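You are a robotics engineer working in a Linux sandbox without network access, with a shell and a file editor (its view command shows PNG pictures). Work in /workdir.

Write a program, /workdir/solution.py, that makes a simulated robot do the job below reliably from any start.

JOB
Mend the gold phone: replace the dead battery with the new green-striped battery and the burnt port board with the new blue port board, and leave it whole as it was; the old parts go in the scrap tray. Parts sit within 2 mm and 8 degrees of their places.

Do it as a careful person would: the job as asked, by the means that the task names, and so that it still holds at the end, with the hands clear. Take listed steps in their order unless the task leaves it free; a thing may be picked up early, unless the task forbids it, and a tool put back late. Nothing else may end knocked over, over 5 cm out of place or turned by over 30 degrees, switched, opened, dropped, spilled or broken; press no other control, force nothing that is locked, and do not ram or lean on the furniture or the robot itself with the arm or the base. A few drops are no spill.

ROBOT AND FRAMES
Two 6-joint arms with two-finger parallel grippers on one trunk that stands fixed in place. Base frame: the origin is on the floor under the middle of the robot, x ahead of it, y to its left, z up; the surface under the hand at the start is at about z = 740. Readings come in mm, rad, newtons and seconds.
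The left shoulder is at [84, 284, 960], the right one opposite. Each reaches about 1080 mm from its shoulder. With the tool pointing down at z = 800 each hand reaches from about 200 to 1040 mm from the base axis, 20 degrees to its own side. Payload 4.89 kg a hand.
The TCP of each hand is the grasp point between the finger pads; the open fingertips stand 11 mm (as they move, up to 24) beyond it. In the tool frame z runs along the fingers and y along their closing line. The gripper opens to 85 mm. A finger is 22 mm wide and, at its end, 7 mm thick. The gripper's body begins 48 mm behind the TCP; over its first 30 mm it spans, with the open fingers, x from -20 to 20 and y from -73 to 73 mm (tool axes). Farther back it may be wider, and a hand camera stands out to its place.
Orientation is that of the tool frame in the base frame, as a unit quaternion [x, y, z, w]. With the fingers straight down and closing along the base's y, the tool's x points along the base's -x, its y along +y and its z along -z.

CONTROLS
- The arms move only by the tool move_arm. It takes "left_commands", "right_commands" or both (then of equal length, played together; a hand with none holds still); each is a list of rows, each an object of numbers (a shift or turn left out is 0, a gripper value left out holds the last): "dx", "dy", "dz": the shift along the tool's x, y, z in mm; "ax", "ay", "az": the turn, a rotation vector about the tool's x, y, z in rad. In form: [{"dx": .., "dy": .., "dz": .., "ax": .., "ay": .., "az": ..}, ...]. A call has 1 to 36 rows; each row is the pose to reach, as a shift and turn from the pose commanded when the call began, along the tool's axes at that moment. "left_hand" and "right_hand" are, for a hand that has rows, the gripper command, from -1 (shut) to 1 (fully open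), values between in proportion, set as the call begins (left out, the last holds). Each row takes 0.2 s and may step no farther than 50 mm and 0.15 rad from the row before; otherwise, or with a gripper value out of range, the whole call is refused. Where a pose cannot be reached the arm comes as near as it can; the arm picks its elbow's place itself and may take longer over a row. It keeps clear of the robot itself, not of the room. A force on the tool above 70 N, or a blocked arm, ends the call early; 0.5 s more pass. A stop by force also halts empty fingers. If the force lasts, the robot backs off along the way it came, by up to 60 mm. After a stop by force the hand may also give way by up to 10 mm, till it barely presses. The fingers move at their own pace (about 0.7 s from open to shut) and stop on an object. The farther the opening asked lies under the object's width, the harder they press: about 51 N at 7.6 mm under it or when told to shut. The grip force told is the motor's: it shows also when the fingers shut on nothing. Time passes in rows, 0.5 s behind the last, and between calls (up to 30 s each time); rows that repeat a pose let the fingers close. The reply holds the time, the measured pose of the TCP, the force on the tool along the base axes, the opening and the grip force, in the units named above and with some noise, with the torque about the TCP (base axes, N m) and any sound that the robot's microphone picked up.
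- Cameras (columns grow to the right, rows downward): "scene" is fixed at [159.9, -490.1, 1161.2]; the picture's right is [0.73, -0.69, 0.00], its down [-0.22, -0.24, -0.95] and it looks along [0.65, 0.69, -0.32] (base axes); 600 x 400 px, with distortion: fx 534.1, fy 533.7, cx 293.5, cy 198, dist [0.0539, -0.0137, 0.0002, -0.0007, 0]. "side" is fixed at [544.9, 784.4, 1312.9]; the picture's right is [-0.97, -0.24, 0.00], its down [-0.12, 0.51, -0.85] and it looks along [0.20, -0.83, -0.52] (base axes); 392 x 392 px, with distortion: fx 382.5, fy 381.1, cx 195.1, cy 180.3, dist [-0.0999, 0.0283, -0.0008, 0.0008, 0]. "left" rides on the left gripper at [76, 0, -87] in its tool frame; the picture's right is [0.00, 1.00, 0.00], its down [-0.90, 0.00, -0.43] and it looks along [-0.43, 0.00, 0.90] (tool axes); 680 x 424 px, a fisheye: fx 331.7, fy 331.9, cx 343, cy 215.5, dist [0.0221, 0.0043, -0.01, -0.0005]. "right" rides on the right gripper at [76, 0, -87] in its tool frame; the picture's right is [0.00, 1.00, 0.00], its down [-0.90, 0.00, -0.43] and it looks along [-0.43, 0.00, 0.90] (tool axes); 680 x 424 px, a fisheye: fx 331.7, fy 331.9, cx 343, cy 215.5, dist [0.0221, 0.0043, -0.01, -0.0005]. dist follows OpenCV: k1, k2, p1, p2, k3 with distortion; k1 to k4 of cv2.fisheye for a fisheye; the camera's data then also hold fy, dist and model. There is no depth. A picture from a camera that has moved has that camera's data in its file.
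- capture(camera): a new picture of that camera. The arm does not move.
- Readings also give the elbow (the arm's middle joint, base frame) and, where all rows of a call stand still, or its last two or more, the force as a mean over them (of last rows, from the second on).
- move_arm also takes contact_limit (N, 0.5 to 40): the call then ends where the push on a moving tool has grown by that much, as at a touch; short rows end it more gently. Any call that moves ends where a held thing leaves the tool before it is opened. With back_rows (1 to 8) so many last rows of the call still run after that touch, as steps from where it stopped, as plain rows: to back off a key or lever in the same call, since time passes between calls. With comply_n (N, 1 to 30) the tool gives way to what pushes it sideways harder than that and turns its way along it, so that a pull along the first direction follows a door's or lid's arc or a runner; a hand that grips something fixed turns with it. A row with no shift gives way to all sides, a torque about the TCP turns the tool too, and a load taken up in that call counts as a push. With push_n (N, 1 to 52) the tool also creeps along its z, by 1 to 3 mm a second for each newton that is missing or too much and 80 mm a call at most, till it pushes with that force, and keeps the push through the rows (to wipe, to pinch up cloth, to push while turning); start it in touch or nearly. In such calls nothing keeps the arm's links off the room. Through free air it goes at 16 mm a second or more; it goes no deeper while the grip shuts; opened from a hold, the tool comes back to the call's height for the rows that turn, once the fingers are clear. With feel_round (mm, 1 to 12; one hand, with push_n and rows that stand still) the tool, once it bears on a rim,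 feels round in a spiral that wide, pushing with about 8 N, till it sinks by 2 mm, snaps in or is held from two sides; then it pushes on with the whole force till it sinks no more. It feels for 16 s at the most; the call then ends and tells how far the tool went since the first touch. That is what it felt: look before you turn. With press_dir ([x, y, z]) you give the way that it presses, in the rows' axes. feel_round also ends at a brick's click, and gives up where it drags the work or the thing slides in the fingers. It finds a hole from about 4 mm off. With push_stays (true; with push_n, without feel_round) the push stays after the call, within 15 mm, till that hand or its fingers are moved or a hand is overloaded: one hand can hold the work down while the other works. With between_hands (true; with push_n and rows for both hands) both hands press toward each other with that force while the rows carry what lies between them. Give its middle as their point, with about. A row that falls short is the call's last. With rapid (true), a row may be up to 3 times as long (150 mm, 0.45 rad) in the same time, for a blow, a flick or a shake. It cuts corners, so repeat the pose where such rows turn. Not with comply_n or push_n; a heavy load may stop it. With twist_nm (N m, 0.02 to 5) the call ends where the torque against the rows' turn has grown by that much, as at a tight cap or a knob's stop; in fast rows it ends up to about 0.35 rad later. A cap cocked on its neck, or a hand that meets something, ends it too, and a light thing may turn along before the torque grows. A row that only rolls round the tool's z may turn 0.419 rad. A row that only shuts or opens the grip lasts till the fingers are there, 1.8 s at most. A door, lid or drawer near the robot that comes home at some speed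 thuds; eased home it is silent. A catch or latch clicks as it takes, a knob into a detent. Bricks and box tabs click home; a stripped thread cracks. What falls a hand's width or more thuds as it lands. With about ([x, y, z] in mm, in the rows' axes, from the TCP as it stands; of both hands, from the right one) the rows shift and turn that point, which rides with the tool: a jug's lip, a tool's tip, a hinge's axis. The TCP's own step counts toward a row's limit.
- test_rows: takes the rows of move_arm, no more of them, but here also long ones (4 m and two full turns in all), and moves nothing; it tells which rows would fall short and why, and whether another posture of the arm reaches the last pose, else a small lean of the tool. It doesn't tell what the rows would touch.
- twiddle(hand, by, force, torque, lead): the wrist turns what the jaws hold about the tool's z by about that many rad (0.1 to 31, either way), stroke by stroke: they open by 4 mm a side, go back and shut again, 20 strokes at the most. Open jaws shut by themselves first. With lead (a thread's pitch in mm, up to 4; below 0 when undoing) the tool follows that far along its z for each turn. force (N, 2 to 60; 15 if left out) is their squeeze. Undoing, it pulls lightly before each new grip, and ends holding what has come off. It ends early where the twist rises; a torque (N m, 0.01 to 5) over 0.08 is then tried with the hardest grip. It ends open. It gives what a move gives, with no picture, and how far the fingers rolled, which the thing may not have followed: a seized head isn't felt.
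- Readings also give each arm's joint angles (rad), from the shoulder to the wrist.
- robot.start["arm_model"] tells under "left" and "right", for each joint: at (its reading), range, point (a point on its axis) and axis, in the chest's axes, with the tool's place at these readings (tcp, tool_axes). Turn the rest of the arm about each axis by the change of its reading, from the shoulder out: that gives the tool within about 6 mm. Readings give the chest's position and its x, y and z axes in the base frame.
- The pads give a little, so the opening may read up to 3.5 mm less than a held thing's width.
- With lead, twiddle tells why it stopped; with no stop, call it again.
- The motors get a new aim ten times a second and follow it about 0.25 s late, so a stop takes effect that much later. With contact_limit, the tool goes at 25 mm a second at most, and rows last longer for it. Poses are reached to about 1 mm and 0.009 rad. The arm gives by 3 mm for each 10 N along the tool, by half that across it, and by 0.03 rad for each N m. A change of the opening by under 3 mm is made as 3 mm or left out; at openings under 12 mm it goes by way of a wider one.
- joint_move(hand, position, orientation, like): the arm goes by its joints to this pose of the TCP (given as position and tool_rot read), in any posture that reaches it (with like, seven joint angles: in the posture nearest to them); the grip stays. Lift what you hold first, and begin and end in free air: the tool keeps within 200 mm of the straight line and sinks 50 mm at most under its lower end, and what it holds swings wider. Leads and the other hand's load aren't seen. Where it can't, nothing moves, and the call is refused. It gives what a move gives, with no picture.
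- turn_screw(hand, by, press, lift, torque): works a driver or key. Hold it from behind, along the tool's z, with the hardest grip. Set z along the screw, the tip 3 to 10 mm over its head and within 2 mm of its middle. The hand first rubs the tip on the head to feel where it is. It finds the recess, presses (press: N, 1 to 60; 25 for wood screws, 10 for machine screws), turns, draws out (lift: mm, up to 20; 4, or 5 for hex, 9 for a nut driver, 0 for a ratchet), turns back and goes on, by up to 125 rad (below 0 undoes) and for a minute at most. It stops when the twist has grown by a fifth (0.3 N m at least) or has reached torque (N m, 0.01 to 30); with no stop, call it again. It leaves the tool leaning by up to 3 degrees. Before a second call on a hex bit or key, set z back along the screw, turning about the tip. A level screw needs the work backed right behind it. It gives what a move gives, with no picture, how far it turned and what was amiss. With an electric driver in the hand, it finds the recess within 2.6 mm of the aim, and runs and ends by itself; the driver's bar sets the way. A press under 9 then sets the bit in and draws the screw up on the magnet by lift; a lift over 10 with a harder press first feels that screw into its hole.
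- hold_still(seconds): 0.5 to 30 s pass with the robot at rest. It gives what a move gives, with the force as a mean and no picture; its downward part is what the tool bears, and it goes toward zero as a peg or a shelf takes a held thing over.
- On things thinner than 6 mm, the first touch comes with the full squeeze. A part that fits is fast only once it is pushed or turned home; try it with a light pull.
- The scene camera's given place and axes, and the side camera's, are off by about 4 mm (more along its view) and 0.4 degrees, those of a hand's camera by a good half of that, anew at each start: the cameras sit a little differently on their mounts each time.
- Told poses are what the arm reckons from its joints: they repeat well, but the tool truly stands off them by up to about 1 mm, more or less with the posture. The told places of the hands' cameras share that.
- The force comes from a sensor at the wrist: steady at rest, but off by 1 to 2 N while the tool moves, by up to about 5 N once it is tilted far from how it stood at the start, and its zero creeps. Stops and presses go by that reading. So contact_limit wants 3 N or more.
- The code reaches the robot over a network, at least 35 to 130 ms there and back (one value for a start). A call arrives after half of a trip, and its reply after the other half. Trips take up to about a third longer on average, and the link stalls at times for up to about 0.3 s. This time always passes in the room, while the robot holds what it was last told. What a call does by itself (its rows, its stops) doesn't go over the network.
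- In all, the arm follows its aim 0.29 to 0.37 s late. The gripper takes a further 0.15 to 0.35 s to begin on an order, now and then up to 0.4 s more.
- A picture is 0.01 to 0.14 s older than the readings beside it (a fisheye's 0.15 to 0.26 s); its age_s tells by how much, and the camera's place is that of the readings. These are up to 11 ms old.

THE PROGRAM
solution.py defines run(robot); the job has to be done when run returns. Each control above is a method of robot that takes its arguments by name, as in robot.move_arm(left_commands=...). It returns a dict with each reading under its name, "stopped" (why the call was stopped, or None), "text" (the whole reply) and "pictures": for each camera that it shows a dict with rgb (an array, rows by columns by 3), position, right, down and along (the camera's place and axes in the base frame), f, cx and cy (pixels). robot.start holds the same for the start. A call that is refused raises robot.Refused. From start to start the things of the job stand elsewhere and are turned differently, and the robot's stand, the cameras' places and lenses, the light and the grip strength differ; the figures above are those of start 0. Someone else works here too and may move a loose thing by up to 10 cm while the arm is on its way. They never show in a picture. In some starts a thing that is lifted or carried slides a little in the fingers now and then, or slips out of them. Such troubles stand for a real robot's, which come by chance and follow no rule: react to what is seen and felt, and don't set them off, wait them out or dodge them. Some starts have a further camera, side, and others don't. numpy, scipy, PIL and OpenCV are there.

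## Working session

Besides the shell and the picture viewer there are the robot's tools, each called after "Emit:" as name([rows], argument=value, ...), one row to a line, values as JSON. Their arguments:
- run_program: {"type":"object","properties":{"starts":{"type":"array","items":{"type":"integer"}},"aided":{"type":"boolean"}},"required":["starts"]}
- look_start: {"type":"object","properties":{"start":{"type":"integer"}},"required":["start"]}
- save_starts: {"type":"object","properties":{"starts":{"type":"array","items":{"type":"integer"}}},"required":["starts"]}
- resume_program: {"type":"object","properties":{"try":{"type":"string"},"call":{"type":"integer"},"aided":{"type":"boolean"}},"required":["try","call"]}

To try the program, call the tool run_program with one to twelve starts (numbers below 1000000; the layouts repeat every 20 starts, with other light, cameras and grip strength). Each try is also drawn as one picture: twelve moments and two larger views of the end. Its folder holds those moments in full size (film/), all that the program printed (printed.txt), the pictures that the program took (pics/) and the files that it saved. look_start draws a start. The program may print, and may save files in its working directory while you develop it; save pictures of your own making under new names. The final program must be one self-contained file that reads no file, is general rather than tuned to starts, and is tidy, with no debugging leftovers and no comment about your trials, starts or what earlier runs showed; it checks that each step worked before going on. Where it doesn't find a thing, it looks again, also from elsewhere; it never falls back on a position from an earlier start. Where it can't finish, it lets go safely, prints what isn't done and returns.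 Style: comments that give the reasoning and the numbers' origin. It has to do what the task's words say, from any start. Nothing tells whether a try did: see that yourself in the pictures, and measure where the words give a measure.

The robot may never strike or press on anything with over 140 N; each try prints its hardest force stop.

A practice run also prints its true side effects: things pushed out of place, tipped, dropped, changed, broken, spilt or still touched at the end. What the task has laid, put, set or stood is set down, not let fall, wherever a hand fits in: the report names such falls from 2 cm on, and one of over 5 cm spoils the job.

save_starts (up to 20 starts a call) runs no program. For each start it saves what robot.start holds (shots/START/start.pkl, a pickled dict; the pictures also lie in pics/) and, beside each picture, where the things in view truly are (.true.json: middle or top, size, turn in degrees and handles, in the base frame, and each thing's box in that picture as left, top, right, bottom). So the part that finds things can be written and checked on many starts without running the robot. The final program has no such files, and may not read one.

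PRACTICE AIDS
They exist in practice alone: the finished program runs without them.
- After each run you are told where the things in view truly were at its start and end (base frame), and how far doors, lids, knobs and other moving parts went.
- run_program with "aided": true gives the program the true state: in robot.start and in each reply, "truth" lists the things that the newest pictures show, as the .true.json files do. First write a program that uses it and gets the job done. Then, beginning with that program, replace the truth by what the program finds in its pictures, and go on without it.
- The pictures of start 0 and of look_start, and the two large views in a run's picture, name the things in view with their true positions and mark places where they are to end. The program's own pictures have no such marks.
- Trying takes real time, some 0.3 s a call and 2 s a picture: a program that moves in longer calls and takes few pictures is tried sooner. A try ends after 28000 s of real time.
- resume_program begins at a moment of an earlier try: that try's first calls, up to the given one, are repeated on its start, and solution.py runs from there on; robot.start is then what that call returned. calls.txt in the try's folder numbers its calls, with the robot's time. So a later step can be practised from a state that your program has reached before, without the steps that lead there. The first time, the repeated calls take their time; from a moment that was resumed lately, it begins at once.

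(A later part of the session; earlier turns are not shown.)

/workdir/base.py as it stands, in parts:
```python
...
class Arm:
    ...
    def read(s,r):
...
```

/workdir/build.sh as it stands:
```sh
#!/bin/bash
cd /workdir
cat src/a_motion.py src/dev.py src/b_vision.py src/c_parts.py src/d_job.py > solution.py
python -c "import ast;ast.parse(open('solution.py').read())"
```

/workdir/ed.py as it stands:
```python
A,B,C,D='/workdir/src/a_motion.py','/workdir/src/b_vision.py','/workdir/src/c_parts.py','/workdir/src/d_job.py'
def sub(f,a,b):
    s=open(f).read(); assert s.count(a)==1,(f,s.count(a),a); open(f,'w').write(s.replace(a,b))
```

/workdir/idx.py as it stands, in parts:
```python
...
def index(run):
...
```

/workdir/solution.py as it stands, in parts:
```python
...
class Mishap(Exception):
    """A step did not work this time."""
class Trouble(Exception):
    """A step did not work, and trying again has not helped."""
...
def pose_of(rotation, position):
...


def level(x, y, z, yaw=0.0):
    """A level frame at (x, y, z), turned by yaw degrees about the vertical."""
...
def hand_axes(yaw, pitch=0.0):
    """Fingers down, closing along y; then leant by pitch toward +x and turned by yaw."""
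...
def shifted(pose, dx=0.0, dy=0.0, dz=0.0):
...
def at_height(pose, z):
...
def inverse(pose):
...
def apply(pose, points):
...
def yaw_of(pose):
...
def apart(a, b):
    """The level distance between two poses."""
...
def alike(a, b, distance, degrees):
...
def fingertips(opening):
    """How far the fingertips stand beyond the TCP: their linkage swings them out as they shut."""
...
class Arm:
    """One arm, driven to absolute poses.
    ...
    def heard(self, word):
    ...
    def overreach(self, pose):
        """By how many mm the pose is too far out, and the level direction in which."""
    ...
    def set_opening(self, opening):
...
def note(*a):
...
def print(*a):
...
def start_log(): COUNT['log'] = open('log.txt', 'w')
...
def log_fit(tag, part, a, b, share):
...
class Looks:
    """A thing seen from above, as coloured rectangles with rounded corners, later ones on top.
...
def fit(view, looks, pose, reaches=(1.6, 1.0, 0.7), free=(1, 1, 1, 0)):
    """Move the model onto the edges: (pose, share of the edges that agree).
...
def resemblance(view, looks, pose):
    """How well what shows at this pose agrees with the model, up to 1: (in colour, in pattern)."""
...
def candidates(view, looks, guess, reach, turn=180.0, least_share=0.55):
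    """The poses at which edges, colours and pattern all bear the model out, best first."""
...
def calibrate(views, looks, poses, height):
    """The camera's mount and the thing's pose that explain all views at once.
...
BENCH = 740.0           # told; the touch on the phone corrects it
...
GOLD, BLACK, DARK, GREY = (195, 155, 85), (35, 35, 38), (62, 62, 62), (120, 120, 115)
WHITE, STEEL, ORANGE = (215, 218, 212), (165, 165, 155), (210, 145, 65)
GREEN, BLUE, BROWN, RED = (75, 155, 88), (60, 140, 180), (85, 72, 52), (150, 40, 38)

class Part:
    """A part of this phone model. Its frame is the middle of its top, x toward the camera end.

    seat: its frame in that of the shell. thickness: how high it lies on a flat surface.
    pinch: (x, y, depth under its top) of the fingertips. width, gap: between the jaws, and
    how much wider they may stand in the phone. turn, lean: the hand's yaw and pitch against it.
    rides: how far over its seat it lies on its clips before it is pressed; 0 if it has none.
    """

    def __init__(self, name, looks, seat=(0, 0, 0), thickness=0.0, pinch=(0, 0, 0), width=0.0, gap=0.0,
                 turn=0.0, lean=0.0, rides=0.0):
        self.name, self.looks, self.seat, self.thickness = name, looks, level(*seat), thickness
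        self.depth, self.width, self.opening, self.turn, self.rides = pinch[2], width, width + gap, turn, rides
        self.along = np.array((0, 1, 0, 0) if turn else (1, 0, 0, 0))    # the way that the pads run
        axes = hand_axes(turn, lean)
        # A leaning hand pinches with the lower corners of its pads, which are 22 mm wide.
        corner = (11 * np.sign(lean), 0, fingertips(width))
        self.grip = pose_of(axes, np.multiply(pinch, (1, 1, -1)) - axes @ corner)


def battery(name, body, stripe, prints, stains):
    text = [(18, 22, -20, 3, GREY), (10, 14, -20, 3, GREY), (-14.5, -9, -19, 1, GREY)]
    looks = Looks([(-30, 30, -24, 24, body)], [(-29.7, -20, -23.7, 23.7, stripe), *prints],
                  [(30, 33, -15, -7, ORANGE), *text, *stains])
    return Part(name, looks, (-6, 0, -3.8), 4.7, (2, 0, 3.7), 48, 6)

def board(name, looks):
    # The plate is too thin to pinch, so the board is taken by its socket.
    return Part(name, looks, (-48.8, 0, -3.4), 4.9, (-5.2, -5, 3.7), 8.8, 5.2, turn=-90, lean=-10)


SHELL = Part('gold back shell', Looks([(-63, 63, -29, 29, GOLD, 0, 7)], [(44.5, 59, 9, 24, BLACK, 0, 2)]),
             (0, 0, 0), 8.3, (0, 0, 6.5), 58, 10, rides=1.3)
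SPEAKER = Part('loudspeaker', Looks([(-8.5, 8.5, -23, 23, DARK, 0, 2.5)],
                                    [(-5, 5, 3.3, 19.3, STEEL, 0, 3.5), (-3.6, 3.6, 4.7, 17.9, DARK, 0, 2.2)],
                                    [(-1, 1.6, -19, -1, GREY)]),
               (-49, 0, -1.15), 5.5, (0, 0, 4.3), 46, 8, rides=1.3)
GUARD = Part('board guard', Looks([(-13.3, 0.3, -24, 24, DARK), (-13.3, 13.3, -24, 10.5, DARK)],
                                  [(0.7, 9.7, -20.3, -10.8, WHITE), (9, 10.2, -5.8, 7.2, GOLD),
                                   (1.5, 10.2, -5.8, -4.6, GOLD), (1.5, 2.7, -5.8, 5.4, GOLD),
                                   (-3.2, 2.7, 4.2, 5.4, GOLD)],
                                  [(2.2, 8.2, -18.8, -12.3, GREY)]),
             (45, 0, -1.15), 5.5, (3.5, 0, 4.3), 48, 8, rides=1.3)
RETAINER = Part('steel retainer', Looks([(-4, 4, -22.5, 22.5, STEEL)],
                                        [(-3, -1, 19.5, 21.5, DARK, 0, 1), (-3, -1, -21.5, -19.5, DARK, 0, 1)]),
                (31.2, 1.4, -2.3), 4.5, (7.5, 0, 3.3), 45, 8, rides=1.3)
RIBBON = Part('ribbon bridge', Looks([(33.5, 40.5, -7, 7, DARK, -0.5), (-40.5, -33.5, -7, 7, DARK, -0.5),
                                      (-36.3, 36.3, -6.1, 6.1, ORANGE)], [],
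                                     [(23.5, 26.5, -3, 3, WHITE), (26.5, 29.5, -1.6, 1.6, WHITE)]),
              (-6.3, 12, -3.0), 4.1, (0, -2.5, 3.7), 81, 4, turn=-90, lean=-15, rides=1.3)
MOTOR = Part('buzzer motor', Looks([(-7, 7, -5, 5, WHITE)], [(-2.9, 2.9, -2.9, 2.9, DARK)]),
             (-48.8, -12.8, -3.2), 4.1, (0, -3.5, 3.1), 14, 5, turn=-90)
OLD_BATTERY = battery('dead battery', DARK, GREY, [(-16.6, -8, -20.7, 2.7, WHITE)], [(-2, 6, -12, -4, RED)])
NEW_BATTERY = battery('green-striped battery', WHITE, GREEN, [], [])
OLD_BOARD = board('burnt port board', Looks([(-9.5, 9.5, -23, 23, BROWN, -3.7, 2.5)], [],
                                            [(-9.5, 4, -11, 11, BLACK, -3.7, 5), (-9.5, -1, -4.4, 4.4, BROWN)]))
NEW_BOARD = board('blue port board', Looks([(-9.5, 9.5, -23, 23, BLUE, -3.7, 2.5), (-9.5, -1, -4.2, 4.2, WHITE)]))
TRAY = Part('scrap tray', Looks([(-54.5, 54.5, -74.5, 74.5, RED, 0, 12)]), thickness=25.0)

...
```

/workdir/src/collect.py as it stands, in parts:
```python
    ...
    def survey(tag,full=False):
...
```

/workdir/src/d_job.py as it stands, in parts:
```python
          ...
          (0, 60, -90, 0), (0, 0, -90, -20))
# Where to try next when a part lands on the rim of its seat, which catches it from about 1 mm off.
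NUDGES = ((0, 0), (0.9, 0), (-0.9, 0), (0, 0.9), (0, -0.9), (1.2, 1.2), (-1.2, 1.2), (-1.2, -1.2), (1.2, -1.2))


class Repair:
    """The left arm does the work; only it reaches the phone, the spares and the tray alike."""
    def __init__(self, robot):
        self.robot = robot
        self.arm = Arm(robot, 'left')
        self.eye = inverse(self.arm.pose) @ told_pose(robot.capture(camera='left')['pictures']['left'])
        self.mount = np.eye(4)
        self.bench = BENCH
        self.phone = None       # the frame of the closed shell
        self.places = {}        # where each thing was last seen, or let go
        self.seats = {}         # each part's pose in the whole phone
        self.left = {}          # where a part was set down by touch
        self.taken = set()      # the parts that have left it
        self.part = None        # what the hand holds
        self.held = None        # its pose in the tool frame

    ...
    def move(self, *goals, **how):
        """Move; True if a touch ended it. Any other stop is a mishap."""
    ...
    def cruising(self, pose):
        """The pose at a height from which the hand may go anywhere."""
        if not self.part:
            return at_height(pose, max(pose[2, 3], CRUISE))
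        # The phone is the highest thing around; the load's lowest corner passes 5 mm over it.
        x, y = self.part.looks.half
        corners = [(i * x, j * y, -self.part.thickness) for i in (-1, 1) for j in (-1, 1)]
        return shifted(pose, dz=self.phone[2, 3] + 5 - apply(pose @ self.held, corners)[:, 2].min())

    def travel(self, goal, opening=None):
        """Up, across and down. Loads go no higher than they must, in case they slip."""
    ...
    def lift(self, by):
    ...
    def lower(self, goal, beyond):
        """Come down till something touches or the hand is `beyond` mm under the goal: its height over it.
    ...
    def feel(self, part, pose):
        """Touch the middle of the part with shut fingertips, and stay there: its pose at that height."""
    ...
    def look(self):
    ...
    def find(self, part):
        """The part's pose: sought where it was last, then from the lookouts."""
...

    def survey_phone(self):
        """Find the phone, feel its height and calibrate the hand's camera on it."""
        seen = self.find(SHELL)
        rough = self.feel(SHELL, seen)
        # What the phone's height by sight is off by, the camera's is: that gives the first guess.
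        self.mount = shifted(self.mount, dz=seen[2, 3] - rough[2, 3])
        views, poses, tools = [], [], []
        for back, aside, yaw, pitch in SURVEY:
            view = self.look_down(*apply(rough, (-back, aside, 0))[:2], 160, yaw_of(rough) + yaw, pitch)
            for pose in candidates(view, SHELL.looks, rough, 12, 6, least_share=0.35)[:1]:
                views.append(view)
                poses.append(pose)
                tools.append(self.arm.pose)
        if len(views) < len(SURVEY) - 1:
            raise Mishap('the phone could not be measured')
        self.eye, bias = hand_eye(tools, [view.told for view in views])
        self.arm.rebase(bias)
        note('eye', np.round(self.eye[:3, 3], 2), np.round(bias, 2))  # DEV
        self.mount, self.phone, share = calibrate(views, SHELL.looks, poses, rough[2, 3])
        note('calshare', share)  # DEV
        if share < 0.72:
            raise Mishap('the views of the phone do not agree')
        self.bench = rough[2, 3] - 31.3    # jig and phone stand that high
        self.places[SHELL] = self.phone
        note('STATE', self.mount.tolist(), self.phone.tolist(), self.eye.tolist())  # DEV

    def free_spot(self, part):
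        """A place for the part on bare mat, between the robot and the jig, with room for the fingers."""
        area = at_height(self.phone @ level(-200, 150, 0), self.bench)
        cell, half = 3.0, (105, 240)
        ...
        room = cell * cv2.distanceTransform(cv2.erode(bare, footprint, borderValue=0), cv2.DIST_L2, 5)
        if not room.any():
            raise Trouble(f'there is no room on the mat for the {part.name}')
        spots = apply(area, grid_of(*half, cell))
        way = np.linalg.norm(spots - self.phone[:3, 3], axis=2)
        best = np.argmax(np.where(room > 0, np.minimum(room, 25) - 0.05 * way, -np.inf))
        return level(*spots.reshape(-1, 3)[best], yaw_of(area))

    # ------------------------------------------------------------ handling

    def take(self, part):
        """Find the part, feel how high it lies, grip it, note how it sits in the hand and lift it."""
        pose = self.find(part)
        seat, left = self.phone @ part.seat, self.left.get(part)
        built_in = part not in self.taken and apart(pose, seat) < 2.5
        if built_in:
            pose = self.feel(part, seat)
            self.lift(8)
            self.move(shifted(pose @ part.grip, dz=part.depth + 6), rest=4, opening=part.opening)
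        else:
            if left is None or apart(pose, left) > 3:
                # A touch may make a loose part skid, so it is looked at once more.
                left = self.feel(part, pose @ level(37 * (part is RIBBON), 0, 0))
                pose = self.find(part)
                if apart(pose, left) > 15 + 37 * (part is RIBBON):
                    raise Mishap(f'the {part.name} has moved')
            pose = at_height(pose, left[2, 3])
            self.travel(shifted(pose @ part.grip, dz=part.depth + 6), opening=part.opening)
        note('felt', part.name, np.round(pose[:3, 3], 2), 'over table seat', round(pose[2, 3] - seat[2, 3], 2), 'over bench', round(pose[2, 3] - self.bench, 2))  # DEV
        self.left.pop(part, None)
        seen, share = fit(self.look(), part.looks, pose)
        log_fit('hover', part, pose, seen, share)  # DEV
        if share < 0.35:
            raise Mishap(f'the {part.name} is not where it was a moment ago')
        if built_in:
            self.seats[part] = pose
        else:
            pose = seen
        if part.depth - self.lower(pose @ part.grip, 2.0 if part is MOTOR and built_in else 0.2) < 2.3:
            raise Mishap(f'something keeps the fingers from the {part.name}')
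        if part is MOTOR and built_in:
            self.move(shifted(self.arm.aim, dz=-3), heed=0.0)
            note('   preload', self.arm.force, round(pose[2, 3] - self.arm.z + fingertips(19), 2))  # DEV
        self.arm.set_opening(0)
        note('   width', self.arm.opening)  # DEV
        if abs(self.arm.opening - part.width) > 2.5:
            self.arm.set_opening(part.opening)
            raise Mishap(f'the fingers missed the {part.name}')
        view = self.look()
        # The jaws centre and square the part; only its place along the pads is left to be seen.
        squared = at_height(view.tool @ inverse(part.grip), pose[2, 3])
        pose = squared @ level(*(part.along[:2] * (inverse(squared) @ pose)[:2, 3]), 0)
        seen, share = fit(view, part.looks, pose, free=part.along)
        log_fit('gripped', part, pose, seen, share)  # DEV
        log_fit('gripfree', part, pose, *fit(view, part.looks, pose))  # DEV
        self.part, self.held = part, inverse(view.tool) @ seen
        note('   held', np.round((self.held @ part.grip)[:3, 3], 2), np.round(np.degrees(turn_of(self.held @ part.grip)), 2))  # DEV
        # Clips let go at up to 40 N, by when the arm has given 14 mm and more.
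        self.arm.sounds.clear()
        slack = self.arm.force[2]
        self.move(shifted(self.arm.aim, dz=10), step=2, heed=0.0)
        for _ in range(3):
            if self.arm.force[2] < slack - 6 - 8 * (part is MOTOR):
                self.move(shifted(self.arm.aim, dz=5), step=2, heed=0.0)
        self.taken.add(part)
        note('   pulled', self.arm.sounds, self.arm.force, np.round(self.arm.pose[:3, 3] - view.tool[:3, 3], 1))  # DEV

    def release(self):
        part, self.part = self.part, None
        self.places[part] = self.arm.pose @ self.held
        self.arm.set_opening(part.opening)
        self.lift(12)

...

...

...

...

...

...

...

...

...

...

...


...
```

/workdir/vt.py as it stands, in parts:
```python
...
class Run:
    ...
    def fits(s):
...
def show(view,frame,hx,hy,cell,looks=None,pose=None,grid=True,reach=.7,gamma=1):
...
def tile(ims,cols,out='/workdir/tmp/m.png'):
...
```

```bash
cd /workdir && cp src/d_job.py tmp/d_job_029.py && cp solution.py tmp/solution_029.py && python - <<'EOF'
from ed import *
s=open(D).read()
i=s.index("    # ------------------------------------------------------------ handling")
new='''    # ------------------------------------------------------------ handling

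    def measure(self, part):
        """Find the part and feel how high it lies: its pose, good enough to grip it."""
        pose = self.find(part)
        seat = self.phone @ part.seat
        if part not in self.seats and apart(pose, seat) < 2.5:
            # Built in, it lies where the shell's pose says, and that is known better than one look tells.
            self.seats[part] = self.feel(part, seat)
            return self.seats[part]
        top = self.feel(part, pose @ level(part.firm, 0, 0))[2, 3]
        # A touch may make a loose part skid, so it is looked at once more.
        after = self.find(part)
        if apart(after, pose) > 12 or top < self.bench + part.thickness - 1.5:
            raise Mishap(f'the {part.name} has moved')
        return at_height(after, top)

    def take(self, part):
        """Grip the part, note how it sits in the hand and lift it: the pose in which it lay."""
        pose = self.measure(part)
        note('felt', part.name, np.round(pose[:3, 3], 2), 'over table seat', round(pose[2, 3] - (self.phone @ part.seat)[2, 3], 2), 'over bench', round(pose[2, 3] - self.bench, 2))  # DEV
        self.travel(shifted(pose @ part.grip, dz=part.depth + 6), opening=part.opening)
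        if pose is not self.seats.get(part):
            seen, share = fit(self.look(), part.looks, pose)
            log_fit('hover', part, pose, seen, share)  # DEV
            if share < 0.35:
                raise Mishap(f'the {part.name} is not where it was a moment ago')
            pose = seen
        # The motor's brackets leave little of it free, so there the fingertips bear down on them.
        cramped = part is MOTOR and apart(pose, self.phone @ part.seat) < 2.5
        if part.depth - self.lower(pose @ part.grip, 2.0 if cramped else 0.2) < 2.3:
            raise Mishap(f'something keeps the fingers from the {part.name}')
        if cramped:
            self.move(shifted(self.arm.aim, dz=-3), heed=0.0)
        self.arm.set_opening(0)
        note('   width', self.arm.opening)  # DEV
        if abs(self.arm.opening - part.width) > 2.5:
            self.arm.set_opening(part.opening)
            raise Mishap(f'the fingers missed the {part.name}')
        view = self.look()
        # The jaws centre and square the part; only its place along the pads is left to be seen.
        squared = at_height(view.tool @ inverse(part.grip), pose[2, 3])
        pose = squared @ level(*(part.along[:2] * (inverse(squared) @ pose)[:2, 3]), 0)
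        seen, share = fit(view, part.looks, pose, free=part.along)
        log_fit('gripped', part, pose, seen, share)  # DEV
        self.part, self.held = part, inverse(view.tool) @ seen
        note('   held', np.round((self.held @ part.grip)[:3, 3], 2))  # DEV
        # Clips let go at up to 40 N, by when the arm has given 14 mm and more.
        self.arm.sounds.clear()
        slack = self.arm.force[2]
        self.move(shifted(self.arm.aim, dz=10), step=2, heed=0.0)
        for _ in range(3):
            if self.arm.force[2] < slack - 6 - 8 * cramped:
                self.move(shifted(self.arm.aim, dz=5), step=2, heed=0.0)
        note('   pulled', self.arm.sounds, self.arm.force, np.round(self.arm.pose[:3, 3] - view.tool[:3, 3], 1))  # DEV
        return seen

    def release(self):
        part, self.part = self.part, None
        self.places[part] = self.arm.pose @ self.held
        self.arm.set_opening(part.opening)
        self.lift(12)

    def set_down(self, spot):
        """Put the held part on the surface at the spot, by touch."""
        pose = shifted(spot, dz=self.part.thickness)
        excess, outward = self.arm.overreach(pose @ inverse(self.held))
        if excess > 0:
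            # The hand leans out to get there; the part then touches with one edge first.
            lean = Rotation.from_rotvec(min(excess / 220, 0.6) * np.array([outward[1], -outward[0], 0]))
            pose = pose_of(lean.as_matrix() @ pose[:3, :3], pose[:3, 3])
        goal = shifted(pose, dz=spot[2, 3] - self.part.lowest(pose)) @ inverse(self.held)
        self.travel(self.cruising(goal))
        # Pushed by its edge, a leaning part would be prised out before the touch is felt.
        if self.lower(goal, 1 if excess > 0 else 6) > 8:
            raise Mishap(f'something is in the way under the {self.part.name}')
        self.release()

    def in_tray(self, part):
        inside = inverse(self.find(TRAY)) @ self.find(part)
        note('   in tray', np.round(inside[:3, 3], 1))  # DEV
        return bool(np.all(np.abs(inside[:2, 3]) < TRAY.looks.half - 10))

    def insert(self, seat):
        """Lower the held part into its seat and let go."""
        part = self.part
        goal = seat @ inverse(self.held)
        self.travel(self.cruising(goal))
        view = self.look()
        expected = view.tool @ self.held
        seen, share = fit(view, part.looks, expected, free=part.along)
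        log_fit('carried', part, expected, seen, share)  # DEV
        if share < 0.2 or apart(seen, expected) > 0.5:
            raise Mishap(f'the {part.name} has slid in the fingers')
        height = self.lower(goal, 2)
        if height > part.rides + 0.6:
            # The seat's rim catches a part from about 1 mm off: circle on it with a light load (3 N).
            middle = at_height(goal, self.arm.aim[2, 3] - 1.5)
            circle = [shifted(middle, *level(0, 0, 0, angle)[:2, 0] * min(1.3, angle / 270))
                      for angle in range(0, 721, 30)]
            self.move(*circle, middle, heed=0.0)
            self.lift(2)
            height = self.lower(goal, 2)
        if height > part.rides + 3:
            raise Mishap(f'the {part.name} does not drop into its seat')
        self.release()

    def press_home(self, part, seat):
        """See that the part lies in its seat; press harder and harder till its clips snap, if it has any."""
        pose = self.find(part)
        log_fit('placed', part, seat, pose, 1)  # DEV
        if not alike(pose, seat, 1.5, 4):
            raise Mishap(f'the {part.name} lies askew')
        self.arm.sounds.clear()
        height = self.feel(part, seat)[2, 3] - seat[2, 3]
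        note('   proud', part.name, round(height, 2), self.arm.sounds)  # DEV
        if part.rides and height < part.rides + 0.8:
            touch, slack = self.arm.aim, self.arm.force[2]
            # The arm is a spring of about 2 N a mm, and push fits take up to 45 N.
            for depth in range(6, 34, 3):
                if self.arm.heard('snap') or self.arm.force[2] - slack > 52:
                    break
                self.move(shifted(touch, dz=-depth), step=1.5, heed=0.0)
                note('   press', np.round(self.arm.z - fingertips(0) - seat[2, 3], 2), self.arm.force, self.arm.sounds)  # DEV
            self.move(shifted(touch, dz=5), step=6)
            height = self.feel(part, seat)[2, 3] - seat[2, 3]
            note('   proud', part.name, round(height, 2), self.arm.sounds)  # DEV
        self.lift(12)
        # Home, the part lies as low as it did before the repair; a touch tells that to 0.3 mm.
        if height > 0.6:
            raise Mishap(f'the {part.name} stands {height:.1f} mm proud')

    def let_go(self):
        """Back off, and lay whatever the hand holds on the mat."""
        try:
            self.lift(10)
            if self.part:
                self.set_down(self.spot)
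        except Mishap as mishap:
            print(mishap)
            if self.part:
                self.release()

    # ------------------------------------------------------------ the steps

    def persist(self, step, part):
        """Do the step; after a mishap, look where the part is now and begin anew."""
        note('=====', step.__name__, part.name)  # DEV
        for attempt in range(6):
            try:
                return step(part, again=attempt > 0)
            except Mishap as mishap:
                print(f'{mishap}; trying again')
                self.let_go()
        raise Trouble(f'the {part.name} keeps giving trouble')

    def take_off(self, part, again):
        self.spot = self.free_spot(part)
        self.take(part)
        self.set_down(self.spot)

    def throw_out(self, part, again):
        if again and self.in_tray(part):
            return
        self.spot = self.free_spot(part)
        tray = self.find(TRAY)
        if abs(yaw_of(tray)) > 90:
            tray = tray @ level(0, 0, 0, 180)
        self.take(part)
        # The tray's floor is 4 mm thick. The jaws open along its length, where the parts lie side by side.
        self.set_down(at_height(tray, self.bench + 4) @ level(-5, 46 if part is OLD_BOARD else -14, 0, -part.turn))
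        if not self.in_tray(part):
            raise Mishap(f'the {part.name} is not in the tray')

    def put_in(self, part, again):
        seat = self.seats[part] = self.seats[REPLACES.get(part, part)]
        self.spot = self.free_spot(part)
        if self.take(part)[2, 3] > self.bench + part.thickness + 1 and again:
            # Where a mishap left it, it may have lain tilted: it is gripped anew from the flat mat.
            self.set_down(self.spot)
            self.take(part)
        self.insert(seat)
        self.press_home(part, seat)


def run(robot):
    start_log()  # DEV
    job = Repair(robot)
    steps = [('find', job.survey, SHELL)]
    steps += [('take off', job.take_off, part) for part in (SHELL, SPEAKER, GUARD, RETAINER, RIBBON)]
    steps += [('scrap', job.throw_out, OLD_BATTERY), ('take off', job.take_off, MOTOR),
              ('scrap', job.throw_out, OLD_BOARD)]
    steps += [('fit', job.put_in, part)
              for part in (NEW_BOARD, MOTOR, NEW_BATTERY, RIBBON, RETAINER, GUARD, SPEAKER, SHELL)]
    try:
        while steps:
            job.persist(*steps[0][1:])
            del steps[0]
        print('The phone is mended.')
    except (Trouble, robot.Refused) as trouble:
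        job.let_go()
        print(f'Giving up: {trouble}. Not done:', ', '.join(f'{verb} the {part.name}' for verb, _, part in steps))
    job.arm.move(at_height(job.arm.aim, max(job.arm.z, BENCH + 250)), opening=85)
'''
open(D,'w').write(s[:i]+new)
sub(D,'''# Where to try next when a part lands on the rim of its seat, which catches it from about 1 mm off.
NUDGES = ((0, 0), (0.9, 0), (-0.9, 0), (0, 0.9), (0, -0.9), (1.2, 1.2), (-1.2, 1.2), (-1.2, -1.2), (1.2, -1.2))
''','')
sub(D,'''        self.left = {}          # where a part was set down by touch
        self.taken = set()      # the parts that have left it
''','''        self.spot = None        # bare mat that has room for the part in work
''')
sub(D,'''        self.robot = robot
        self.arm = Arm(robot, 'left')
''','''        self.robot = robot
        Arm(robot, 'right').move(pose_of(hand_axes(0), (500, -500, 1050)))    # out of the way
        self.arm = Arm(robot, 'left')
''')
sub(D,'''        x, y = self.part.looks.half
        corners = [(i * x, j * y, -self.part.thickness) for i in (-1, 1) for j in (-1, 1)]
        return shifted(pose, dz=self.phone[2, 3] + 5 - apply(pose @ self.held, corners)[:, 2].min())
''','''        return shifted(pose, dz=self.phone[2, 3] + 5 - self.part.lowest(pose @ self.held))
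''')
sub(D,'''    def survey_phone(self):
        """Find the phone, feel its height and calibrate the hand's camera on it."""
        seen = self.find(SHELL)
        rough = self.feel(SHELL, seen)
''','''    def survey(self, shell, again):
        """Find the phone, feel its height, calibrate the hand's camera on it, and find the other things."""
        self.mount = np.eye(4)
        seen = self.find(shell)
        rough = self.feel(shell, seen)
''')
sub(D,"candidates(view, SHELL.looks, rough, 12, 6, least_share=0.35)","candidates(view, shell.looks, rough, 12, 6, least_share=0.35)")
sub(D,"calibrate(views, SHELL.looks, poses","calibrate(views, shell.looks, poses")
sub(D,'''        self.places[SHELL] = self.phone
        note('STATE', self.mount.tolist(), self.phone.tolist(), self.eye.tolist())  # DEV
''','''        note('STATE', self.mount.tolist(), self.phone.tolist(), self.eye.tolist())  # DEV
        self.places = {part: self.phone @ part.seat for part in BUILT_IN}
        for thing in (NEW_BATTERY, NEW_BOARD, TRAY):
            self.find(thing)
''')
sub(C,'''    rides: how far over its seat it lies on its clips before it is pressed; 0 if it has none.
''','''    rides: how far over its seat it lies on its clips before it is pressed; 0 if it has none.
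    firm: the x at which it bears a touch when it lies loose.
''')
sub(C,"turn=0.0, lean=0.0, rides=0.0):","turn=0.0, lean=0.0, rides=0.0, firm=0.0):")
sub(C,'''        self.along =''','''        self.firm = firm
        self.along =''')
sub(C,'''axes @ corner)
''','''axes @ corner)

    def lowest(self, pose):
        """The height of its lowest corner in this pose."""
        x, y = self.looks.half
        return apply(pose, [(i * x, j * y, -self.thickness) for i in (-1, 1) for j in (-1, 1)])[:, 2].min()
''')
sub(C,"turn=-90, lean=-15, rides=1.3)","turn=-90, lean=-15, rides=1.3, firm=37)")
sub(C,'''def board(name, looks):
    # The plate is too thin to pinch, so the board is taken by its socket.
''','''def board(name, plate, socket, stains):
    # Low brackets on the plate hold the motor and the ribbon's plug.
    brackets = [(x, x + 4, y, y + 0.8) for x in (-8.2, 4.2) for y in (-19, -7.4)]
    brackets += [(x, x + 0.8, y, y + 4.1) for x in (-8.3, 7.5) for y in (-19, -10.7)]
    brackets += [(1.1, 9.5, y, y + 0.8) for y in (3.7, 19.4)]
    brackets += [(x, x + 0.8, y, y + 3.7) for x in (1.1, 8.7) for y in (3.7, 16.5)]
    looks = Looks([(-9.5, 9.5, -23, 23, plate, -3.7, 2.5), *((*each, BLACK, -2.5) for each in brackets), *socket],
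                  [], stains)
    # The plate is too thin to pinch, so the board is taken by its socket.
''')
sub(C,'''OLD_BOARD = board('burnt port board', Looks([(-9.5, 9.5, -23, 23, BROWN, -3.7, 2.5)], [],
                                            [(-9.5, 4, -11, 11, BLACK, -3.7, 5), (-9.5, -1, -4.4, 4.4, BROWN)]))
NEW_BOARD = board('blue port board', Looks([(-9.5, 9.5, -23, 23, BLUE, -3.7, 2.5), (-9.5, -1, -4.2, 4.2, WHITE)]))
''','''OLD_BOARD = board('burnt port board', BROWN, [], [(-9.5, 4, -11, 11, BLACK, -3.7, 5), (-9.5, -1, -4.4, 4.4, BROWN)])
NEW_BOARD = board('blue port board', BLUE, [(-9.5, -1.2, -4, 4, WHITE)], [])
''')
sub(C,"(60, 140, 180)","(55, 125, 160)")
open(C,'a').write('''BUILT_IN = (SHELL, SPEAKER, GUARD, RETAINER, RIBBON, OLD_BATTERY, MOTOR, OLD_BOARD)
REPLACES = {NEW_BATTERY: OLD_BATTERY, NEW_BOARD: OLD_BOARD}
''')
EOF
./build.sh
cat > n14.py <<'EOF'
from vt import *
ims=[]
for r in sorted(glob.glob('runs/02[89]_start*')):
    R=Run(os.path.basename(r)); last=None
    for n,tag,part,pose,res in R.fits():
        if 'port' not in part.name or tag=='gripfree': continue
        v=R.view(n)
        if tag in('gripped','carried'):
            p,sh=fit(v,part.looks,pose,free=part.along)
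        else: p,sh=fit(v,part.looks,pose)
        d=inverse(pose)@p
        print(R.name,n,tag,part.name[:5],'old',res,'new',np.round(d[:2,3],2),round(yaw_of(d),2),round(sh,2),np.round(resemblance(v,part.looks,p),2))
        if R.name in('029_start8','029_start1'): ims.append(show(v,p,14,27,.14,part.looks,p))
tile(ims,4)
EOF
python n14.py
```

```text
028_start0 51 hover burnt old [ 0.36 -0.3   0.  ] -0.58 0.84 new [ 0.4  -0.28] -0.37 0.72 [0.52 0.15]
028_start0 52 gripped burnt old [ 0.   -0.52 -0.  ] 0.0 0.25 new [ 0.   -0.53] -0.0 0.42 [0.31 0.  ]
028_start0 57 hover blue  old [ 0.21 -0.27  0.  ] 0.46 0.73 new [ 0.24 -0.46] 0.88 0.7 [0.57 0.8 ]
028_start0 58 gripped blue  old [-0.  -0.1  0. ] 0.0 0.46 new [ 0.  -0.1] -0.0 0.62 [0.35 0.45]
028_start0 59 carried blue  old [ 0.   -0.03 -0.  ] 0.0 0.36 new [ 0.   -0.18] -0.0 0.58 [0.35 0.29]
028_start0 60 placed blue  old [-0.09  0.04  0.36] -0.47 1 new [-0.08  0.09] -0.32 0.79 [0.8  0.81]
028_start2 51 hover burnt old [-0.28  0.04  0.  ] -0.34 0.69 new [-0.28  0.02] -0.22 0.65 [0.46 0.25]
028_start2 52 gripped burnt old [ 0.   -0.04  0.  ] 0.0 0.2 new [0.   0.07] -0.0 0.27 [ 0.31 -0.02]
028_start4 51 hover burnt old [-0.29 -0.14  0.  ] -0.2 0.75 new [-0.3  -0.12] 0.06 0.74 [0.53 0.17]
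028_start4 52 gripped burnt old [ 0.   -0.69 -0.  ] -0.0 0.33 new [ 0.   -0.27] 0.0 0.43 [ 0.3 -0. ]
028_start4 57 hover blue  old [-0.16 -0.26  0.  ] -0.05 0.86 new [-0.15 -0.34] 0.27 0.82 [0.59 0.64]
028_start4 58 gripped blue  old [ 0.   -0.65  0.  ] -0.0 0.42 new [ 0.   -0.58] 0.0 0.6 [0.36 0.36]
028_start4 59 carried blue  old [ 0.    0.15 -0.  ] -0.0 0.28 new [0.   0.26] -0.0 0.53 [0.33 0.33]
028_start4 60 placed blue  old [0.36 0.51 0.61] -0.13 1 new [0.37 0.53] 0.05 0.82 [0.77 0.81]
028_start5 51 hover burnt old [0.24 0.55 0.  ] 0.37 0.81 new [0.29 0.57] 0.11 0.77 [0.51 0.24]
028_start5 52 gripped burnt old [ 0.   -0.13  0.  ] -0.0 0.28 new [ 0.   -0.06] -0.0 0.42 [ 0.3  -0.01]
028_start5 57 hover blue  old [-0.03 -0.06  0.  ] 0.35 0.79 new [-0.08 -0.2 ] 0.52 0.77 [0.56 0.8 ]
028_start5 58 gripped blue  old [ 0.   -0.29  0.  ] -0.0 0.34 new [ 0.   -0.08] -0.0 0.49 [0.32 0.39]
028_start5 59 carried blue  old [-0.    0.48  0.  ] -0.0 0.32 new [-0.    0.27] 0.0 0.48 [0.35 0.47]
028_start5 60 placed blue  old [-0.27  0.24  0.37] -0.57 1 new [-0.29  0.22] -0.53 0.82 [0.79 0.75]
029_start1 51 hover burnt old [-0.43 -0.25  0.  ] 0.08 0.73 new [-0.4  -0.11] -0.49 0.79 [0.54 0.16]
029_start1 52 gripped burnt old [ 0.   -0.32  0.  ] 0.0 0.28 new [ 0.   -0.36] -0.0 0.38 [0.32 0.01]
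029_start1 58 hover blue  old [0.22 0.07 0.  ] -0.09 0.94 new [0.21 0.1 ] 0.3 0.82 [0.55 0.65]
029_start1 59 gripped blue  old [-0.   -0.02  0.  ] 0.0 0.4 new [0.   0.19] 0.0 0.59 [0.33 0.31]
029_start1 60 carried blue  old [-0.    0.27  0.  ] 0.0 0.44 new [0.   0.19] 0.0 0.63 [0.32 0.3 ]
029_start1 61 placed blue  old [ 0.15 -0.05  0.81] 0.03 1 new [0.16 0.11] -0.0 0.83 [0.78 0.78]
029_start3 51 hover burnt old [-0.46 -0.04  0.  ] 0.14 0.68 new [-0.47 -0.02] 0.21 0.64 [0.57 0.16]
029_start3 52 gripped burnt old [ 0.   -0.05  0.  ] 0.0 0.33 new [ 0.   -0.02] 0.0 0.43 [ 0.3  -0.06]
029_start3 58 hover blue  old [ 0.38 -0.14  0.  ] 1.4 0.74 new [ 0.21 -0.26] 0.68 0.68 [0.58 0.66]
029_start3 59 gripped blue  old [-0.   -0.92  0.  ] 0.0 0.34 new [ 0.   -0.38] -0.0 0.5 [0.38 0.31]
029_start3 60 carried blue  old [-0.   -0.05  0.  ] 0.0 0.24 new [0.   0.54] 0.0 0.47 [0.35 0.25]
029_start3 61 placed blue  old [0.12 0.07 0.42] -0.56 1 new [0.11 0.22] -0.43 0.81 [0.82 0.83]
029_start6 51 hover burnt old [-0.07 -0.39  0.  ] -0.31 0.67 new [-0.03 -0.36] -0.05 0.61 [0.55 0.16]
029_start6 52 gripped burnt old [ 0.   -0.16  0.  ] 0.0 0.3 new [ 0.  -0.2] 0.0 0.5 [ 0.3  -0.01]
029_start6 57 hover burnt old [-0.11  0.12 -0.  ] -0.56 0.14 new [0.11 0.41] -0.37 0.25 [0.57 0.29]
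029_start6 62 hover burnt old [-0.7   0.36 -0.  ] 4.04 0.53 new [0.22 1.32] -0.76 0.23 [0.6  0.34]
029_start6 67 hover burnt old [-0.23  0.81  0.  ] 4.82 0.59 new [-0.98  1.89] 1.52 0.84 [0.64 0.46]
029_start6 72 hover burnt old [-0.13  0.    0.  ] -0.29 0.08 new [ 0.07 -0.52] -0.41 0.26 [ 0.46 -0.06]
029_start6 77 hover burnt old [-0.16  0.16  0.  ] 2.62 0.49 new [-1.09  0.15] 0.78 0.64 [0.47 0.01]
029_start7 51 hover burnt old [-0.24 -0.33  0.  ] -0.16 0.72 new [-0.24 -0.32] -0.11 0.59 [0.51 0.14]
029_start7 52 gripped burnt old [ 0.   -0.19  0.  ] -0.0 0.36 new [ 0.   -0.27] 0.0 0.43 [ 0.3  -0.05]
029_start7 58 hover blue  old [0.09 0.37 0.  ] 0.1 0.7 new [0.06 0.  ] -0.06 0.78 [0.53 0.79]
029_start7 59 gripped blue  old [ 0.   -0.21  0.  ] -0.0 0.3 new [-0.   -0.45] 0.0 0.5 [0.32 0.45]
029_start7 60 carried blue  old [-0.    0.02  0.  ] -0.0 0.24 new [ 0.   -0.33] 0.0 0.42 [0.32 0.38]
029_start7 61 placed blue  old [-0.2  -0.16  0.81] -0.25 1 new [-0.16 -0.18] -0.14 0.87 [0.79 0.84]
029_start8 50 hover burnt old [ 0.19 -0.06  0.  ] -0.51 0.83 new [ 0.19 -0.06] -0.27 0.73 [0.4  0.18]
029_start8 51 gripped burnt old [ 0.   -0.36 -0.  ] -0.0 0.3 new [ 0.   -0.34] 0.0 0.38 [0.21 0.  ]
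029_start8 57 hover blue  old [-0.13 -0.06  0.  ] -0.44 0.64 new [-0.15  0.04] -0.32 0.72 [0.48 0.83]
029_start8 58 gripped blue  old [ 0.   -0.26  0.  ] 0.0 0.28 new [0.   0.28] -0.0 0.54 [0.3  0.38]
029_start8 59 carried blue  old [0.   0.33 0.  ] 0.0 0.38 new [0.   0.34] -0.0 0.57 [0.24 0.23]
029_start8 60 placed blue  old [0.46 0.32 1.05] 0.63 1 new [0.4 0.5] 0.34 0.77 [0.76 0.85]
029_start9 50 hover burnt old [ 0.09 -0.1   0.  ] -0.41 0.8 new [ 0.09 -0.06] -0.33 0.76 [0.45 0.22]
029_start9 51 gripped burnt old [0.   0.16 0.  ] 0.0 0.28 new [0.   0.31] -0.0 0.42 [ 0.29 -0.06]
029_start9 57 hover blue  old [0.19 0.3  0.  ] 0.31 0.84 new [0.1  0.04] 0.05 0.82 [0.55 0.76]
029_start9 58 gripped blue  old [-0.   -0.32 -0.  ] -0.0 0.34 new [ 0.   -0.32] -0.0 0.5 [0.3  0.37]
029_start9 59 carried blue  old [ 0.    0.15 -0.  ] -0.0 0.38 new [0.   0.19] 0.0 0.55 [0.3  0.41]
029_start9 60 placed blue  old [-0.03  0.28  0.15] -0.48 1 new [-0.    0.28] -0.39 0.87 [0.8  0.86]
```

View /workdir/tmp/m.png

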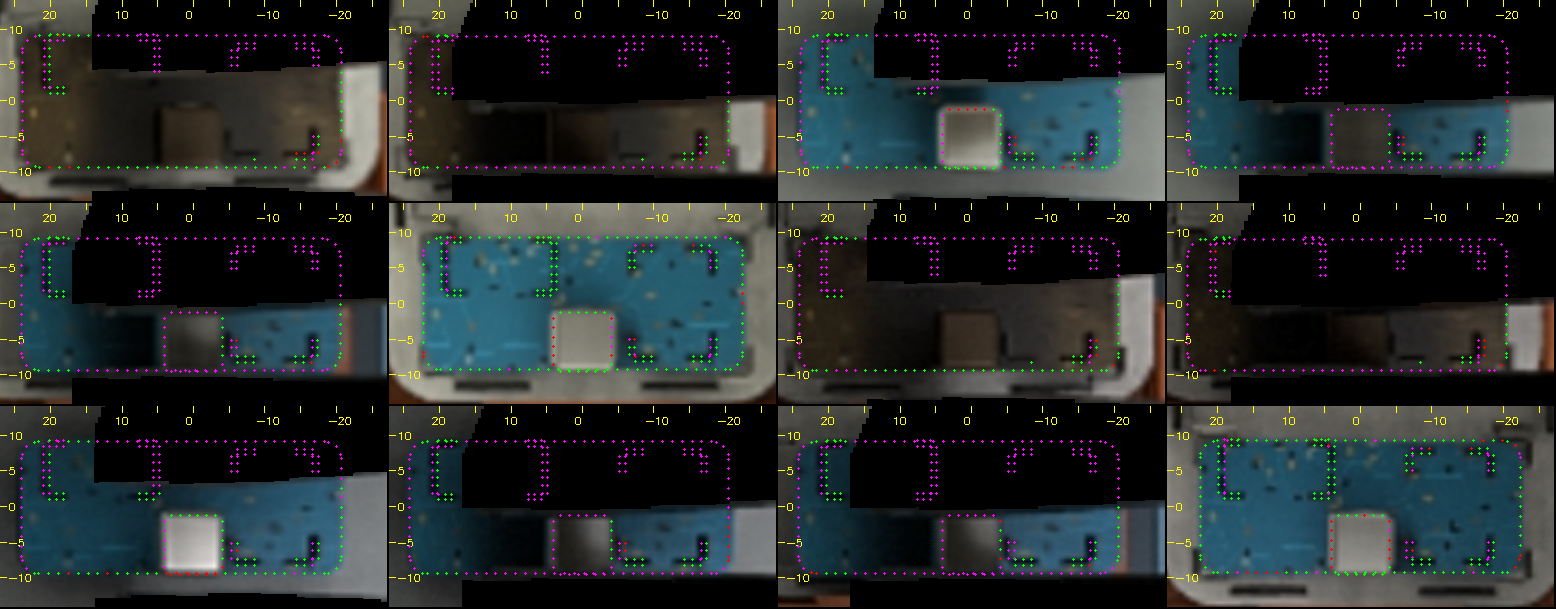

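```bash
cd /workdir && python - <<'EOF'
from ed import *
sub(C,"(-9.5, -1.2, -4, 4, WHITE)","(-9.5, -0.9, -4.3, 4.3, WHITE)")
sub(D,"apart(seen, expected) > 0.5:","apart(seen, expected) > 0.7:")
EOF
./build.sh; python n14.py | grep carried
```

```text
028_start0 59 carried blue  old [ 0.   -0.03 -0.  ] 0.0 0.36 new [0.   0.09] -0.0 0.58 [0.35 0.32]
028_start4 59 carried blue  old [ 0.    0.15 -0.  ] -0.0 0.28 new [0.   0.28] -0.0 0.53 [0.33 0.34]
028_start5 59 carried blue  old [-0.    0.48  0.  ] -0.0 0.32 new [0.   0.49] 0.0 0.53 [0.35 0.5 ]
029_start1 60 carried blue  old [-0.    0.27  0.  ] 0.0 0.44 new [0.   0.21] 0.0 0.6 [0.31 0.31]
029_start3 60 carried blue  old [-0.   -0.05  0.  ] 0.0 0.24 new [0.   0.56] 0.0 0.44 [0.35 0.26]
029_start7 60 carried blue  old [-0.    0.02  0.  ] -0.0 0.24 new [0.   0.16] 0.0 0.39 [0.33 0.44]
029_start8 59 carried blue  old [0.   0.33 0.  ] 0.0 0.38 new [0.   0.35] -0.0 0.54 [0.23 0.25]
029_start9 59 carried blue  old [ 0.    0.15 -0.  ] -0.0 0.38 new [0.   0.19] 0.0 0.57 [0.3  0.43]
```

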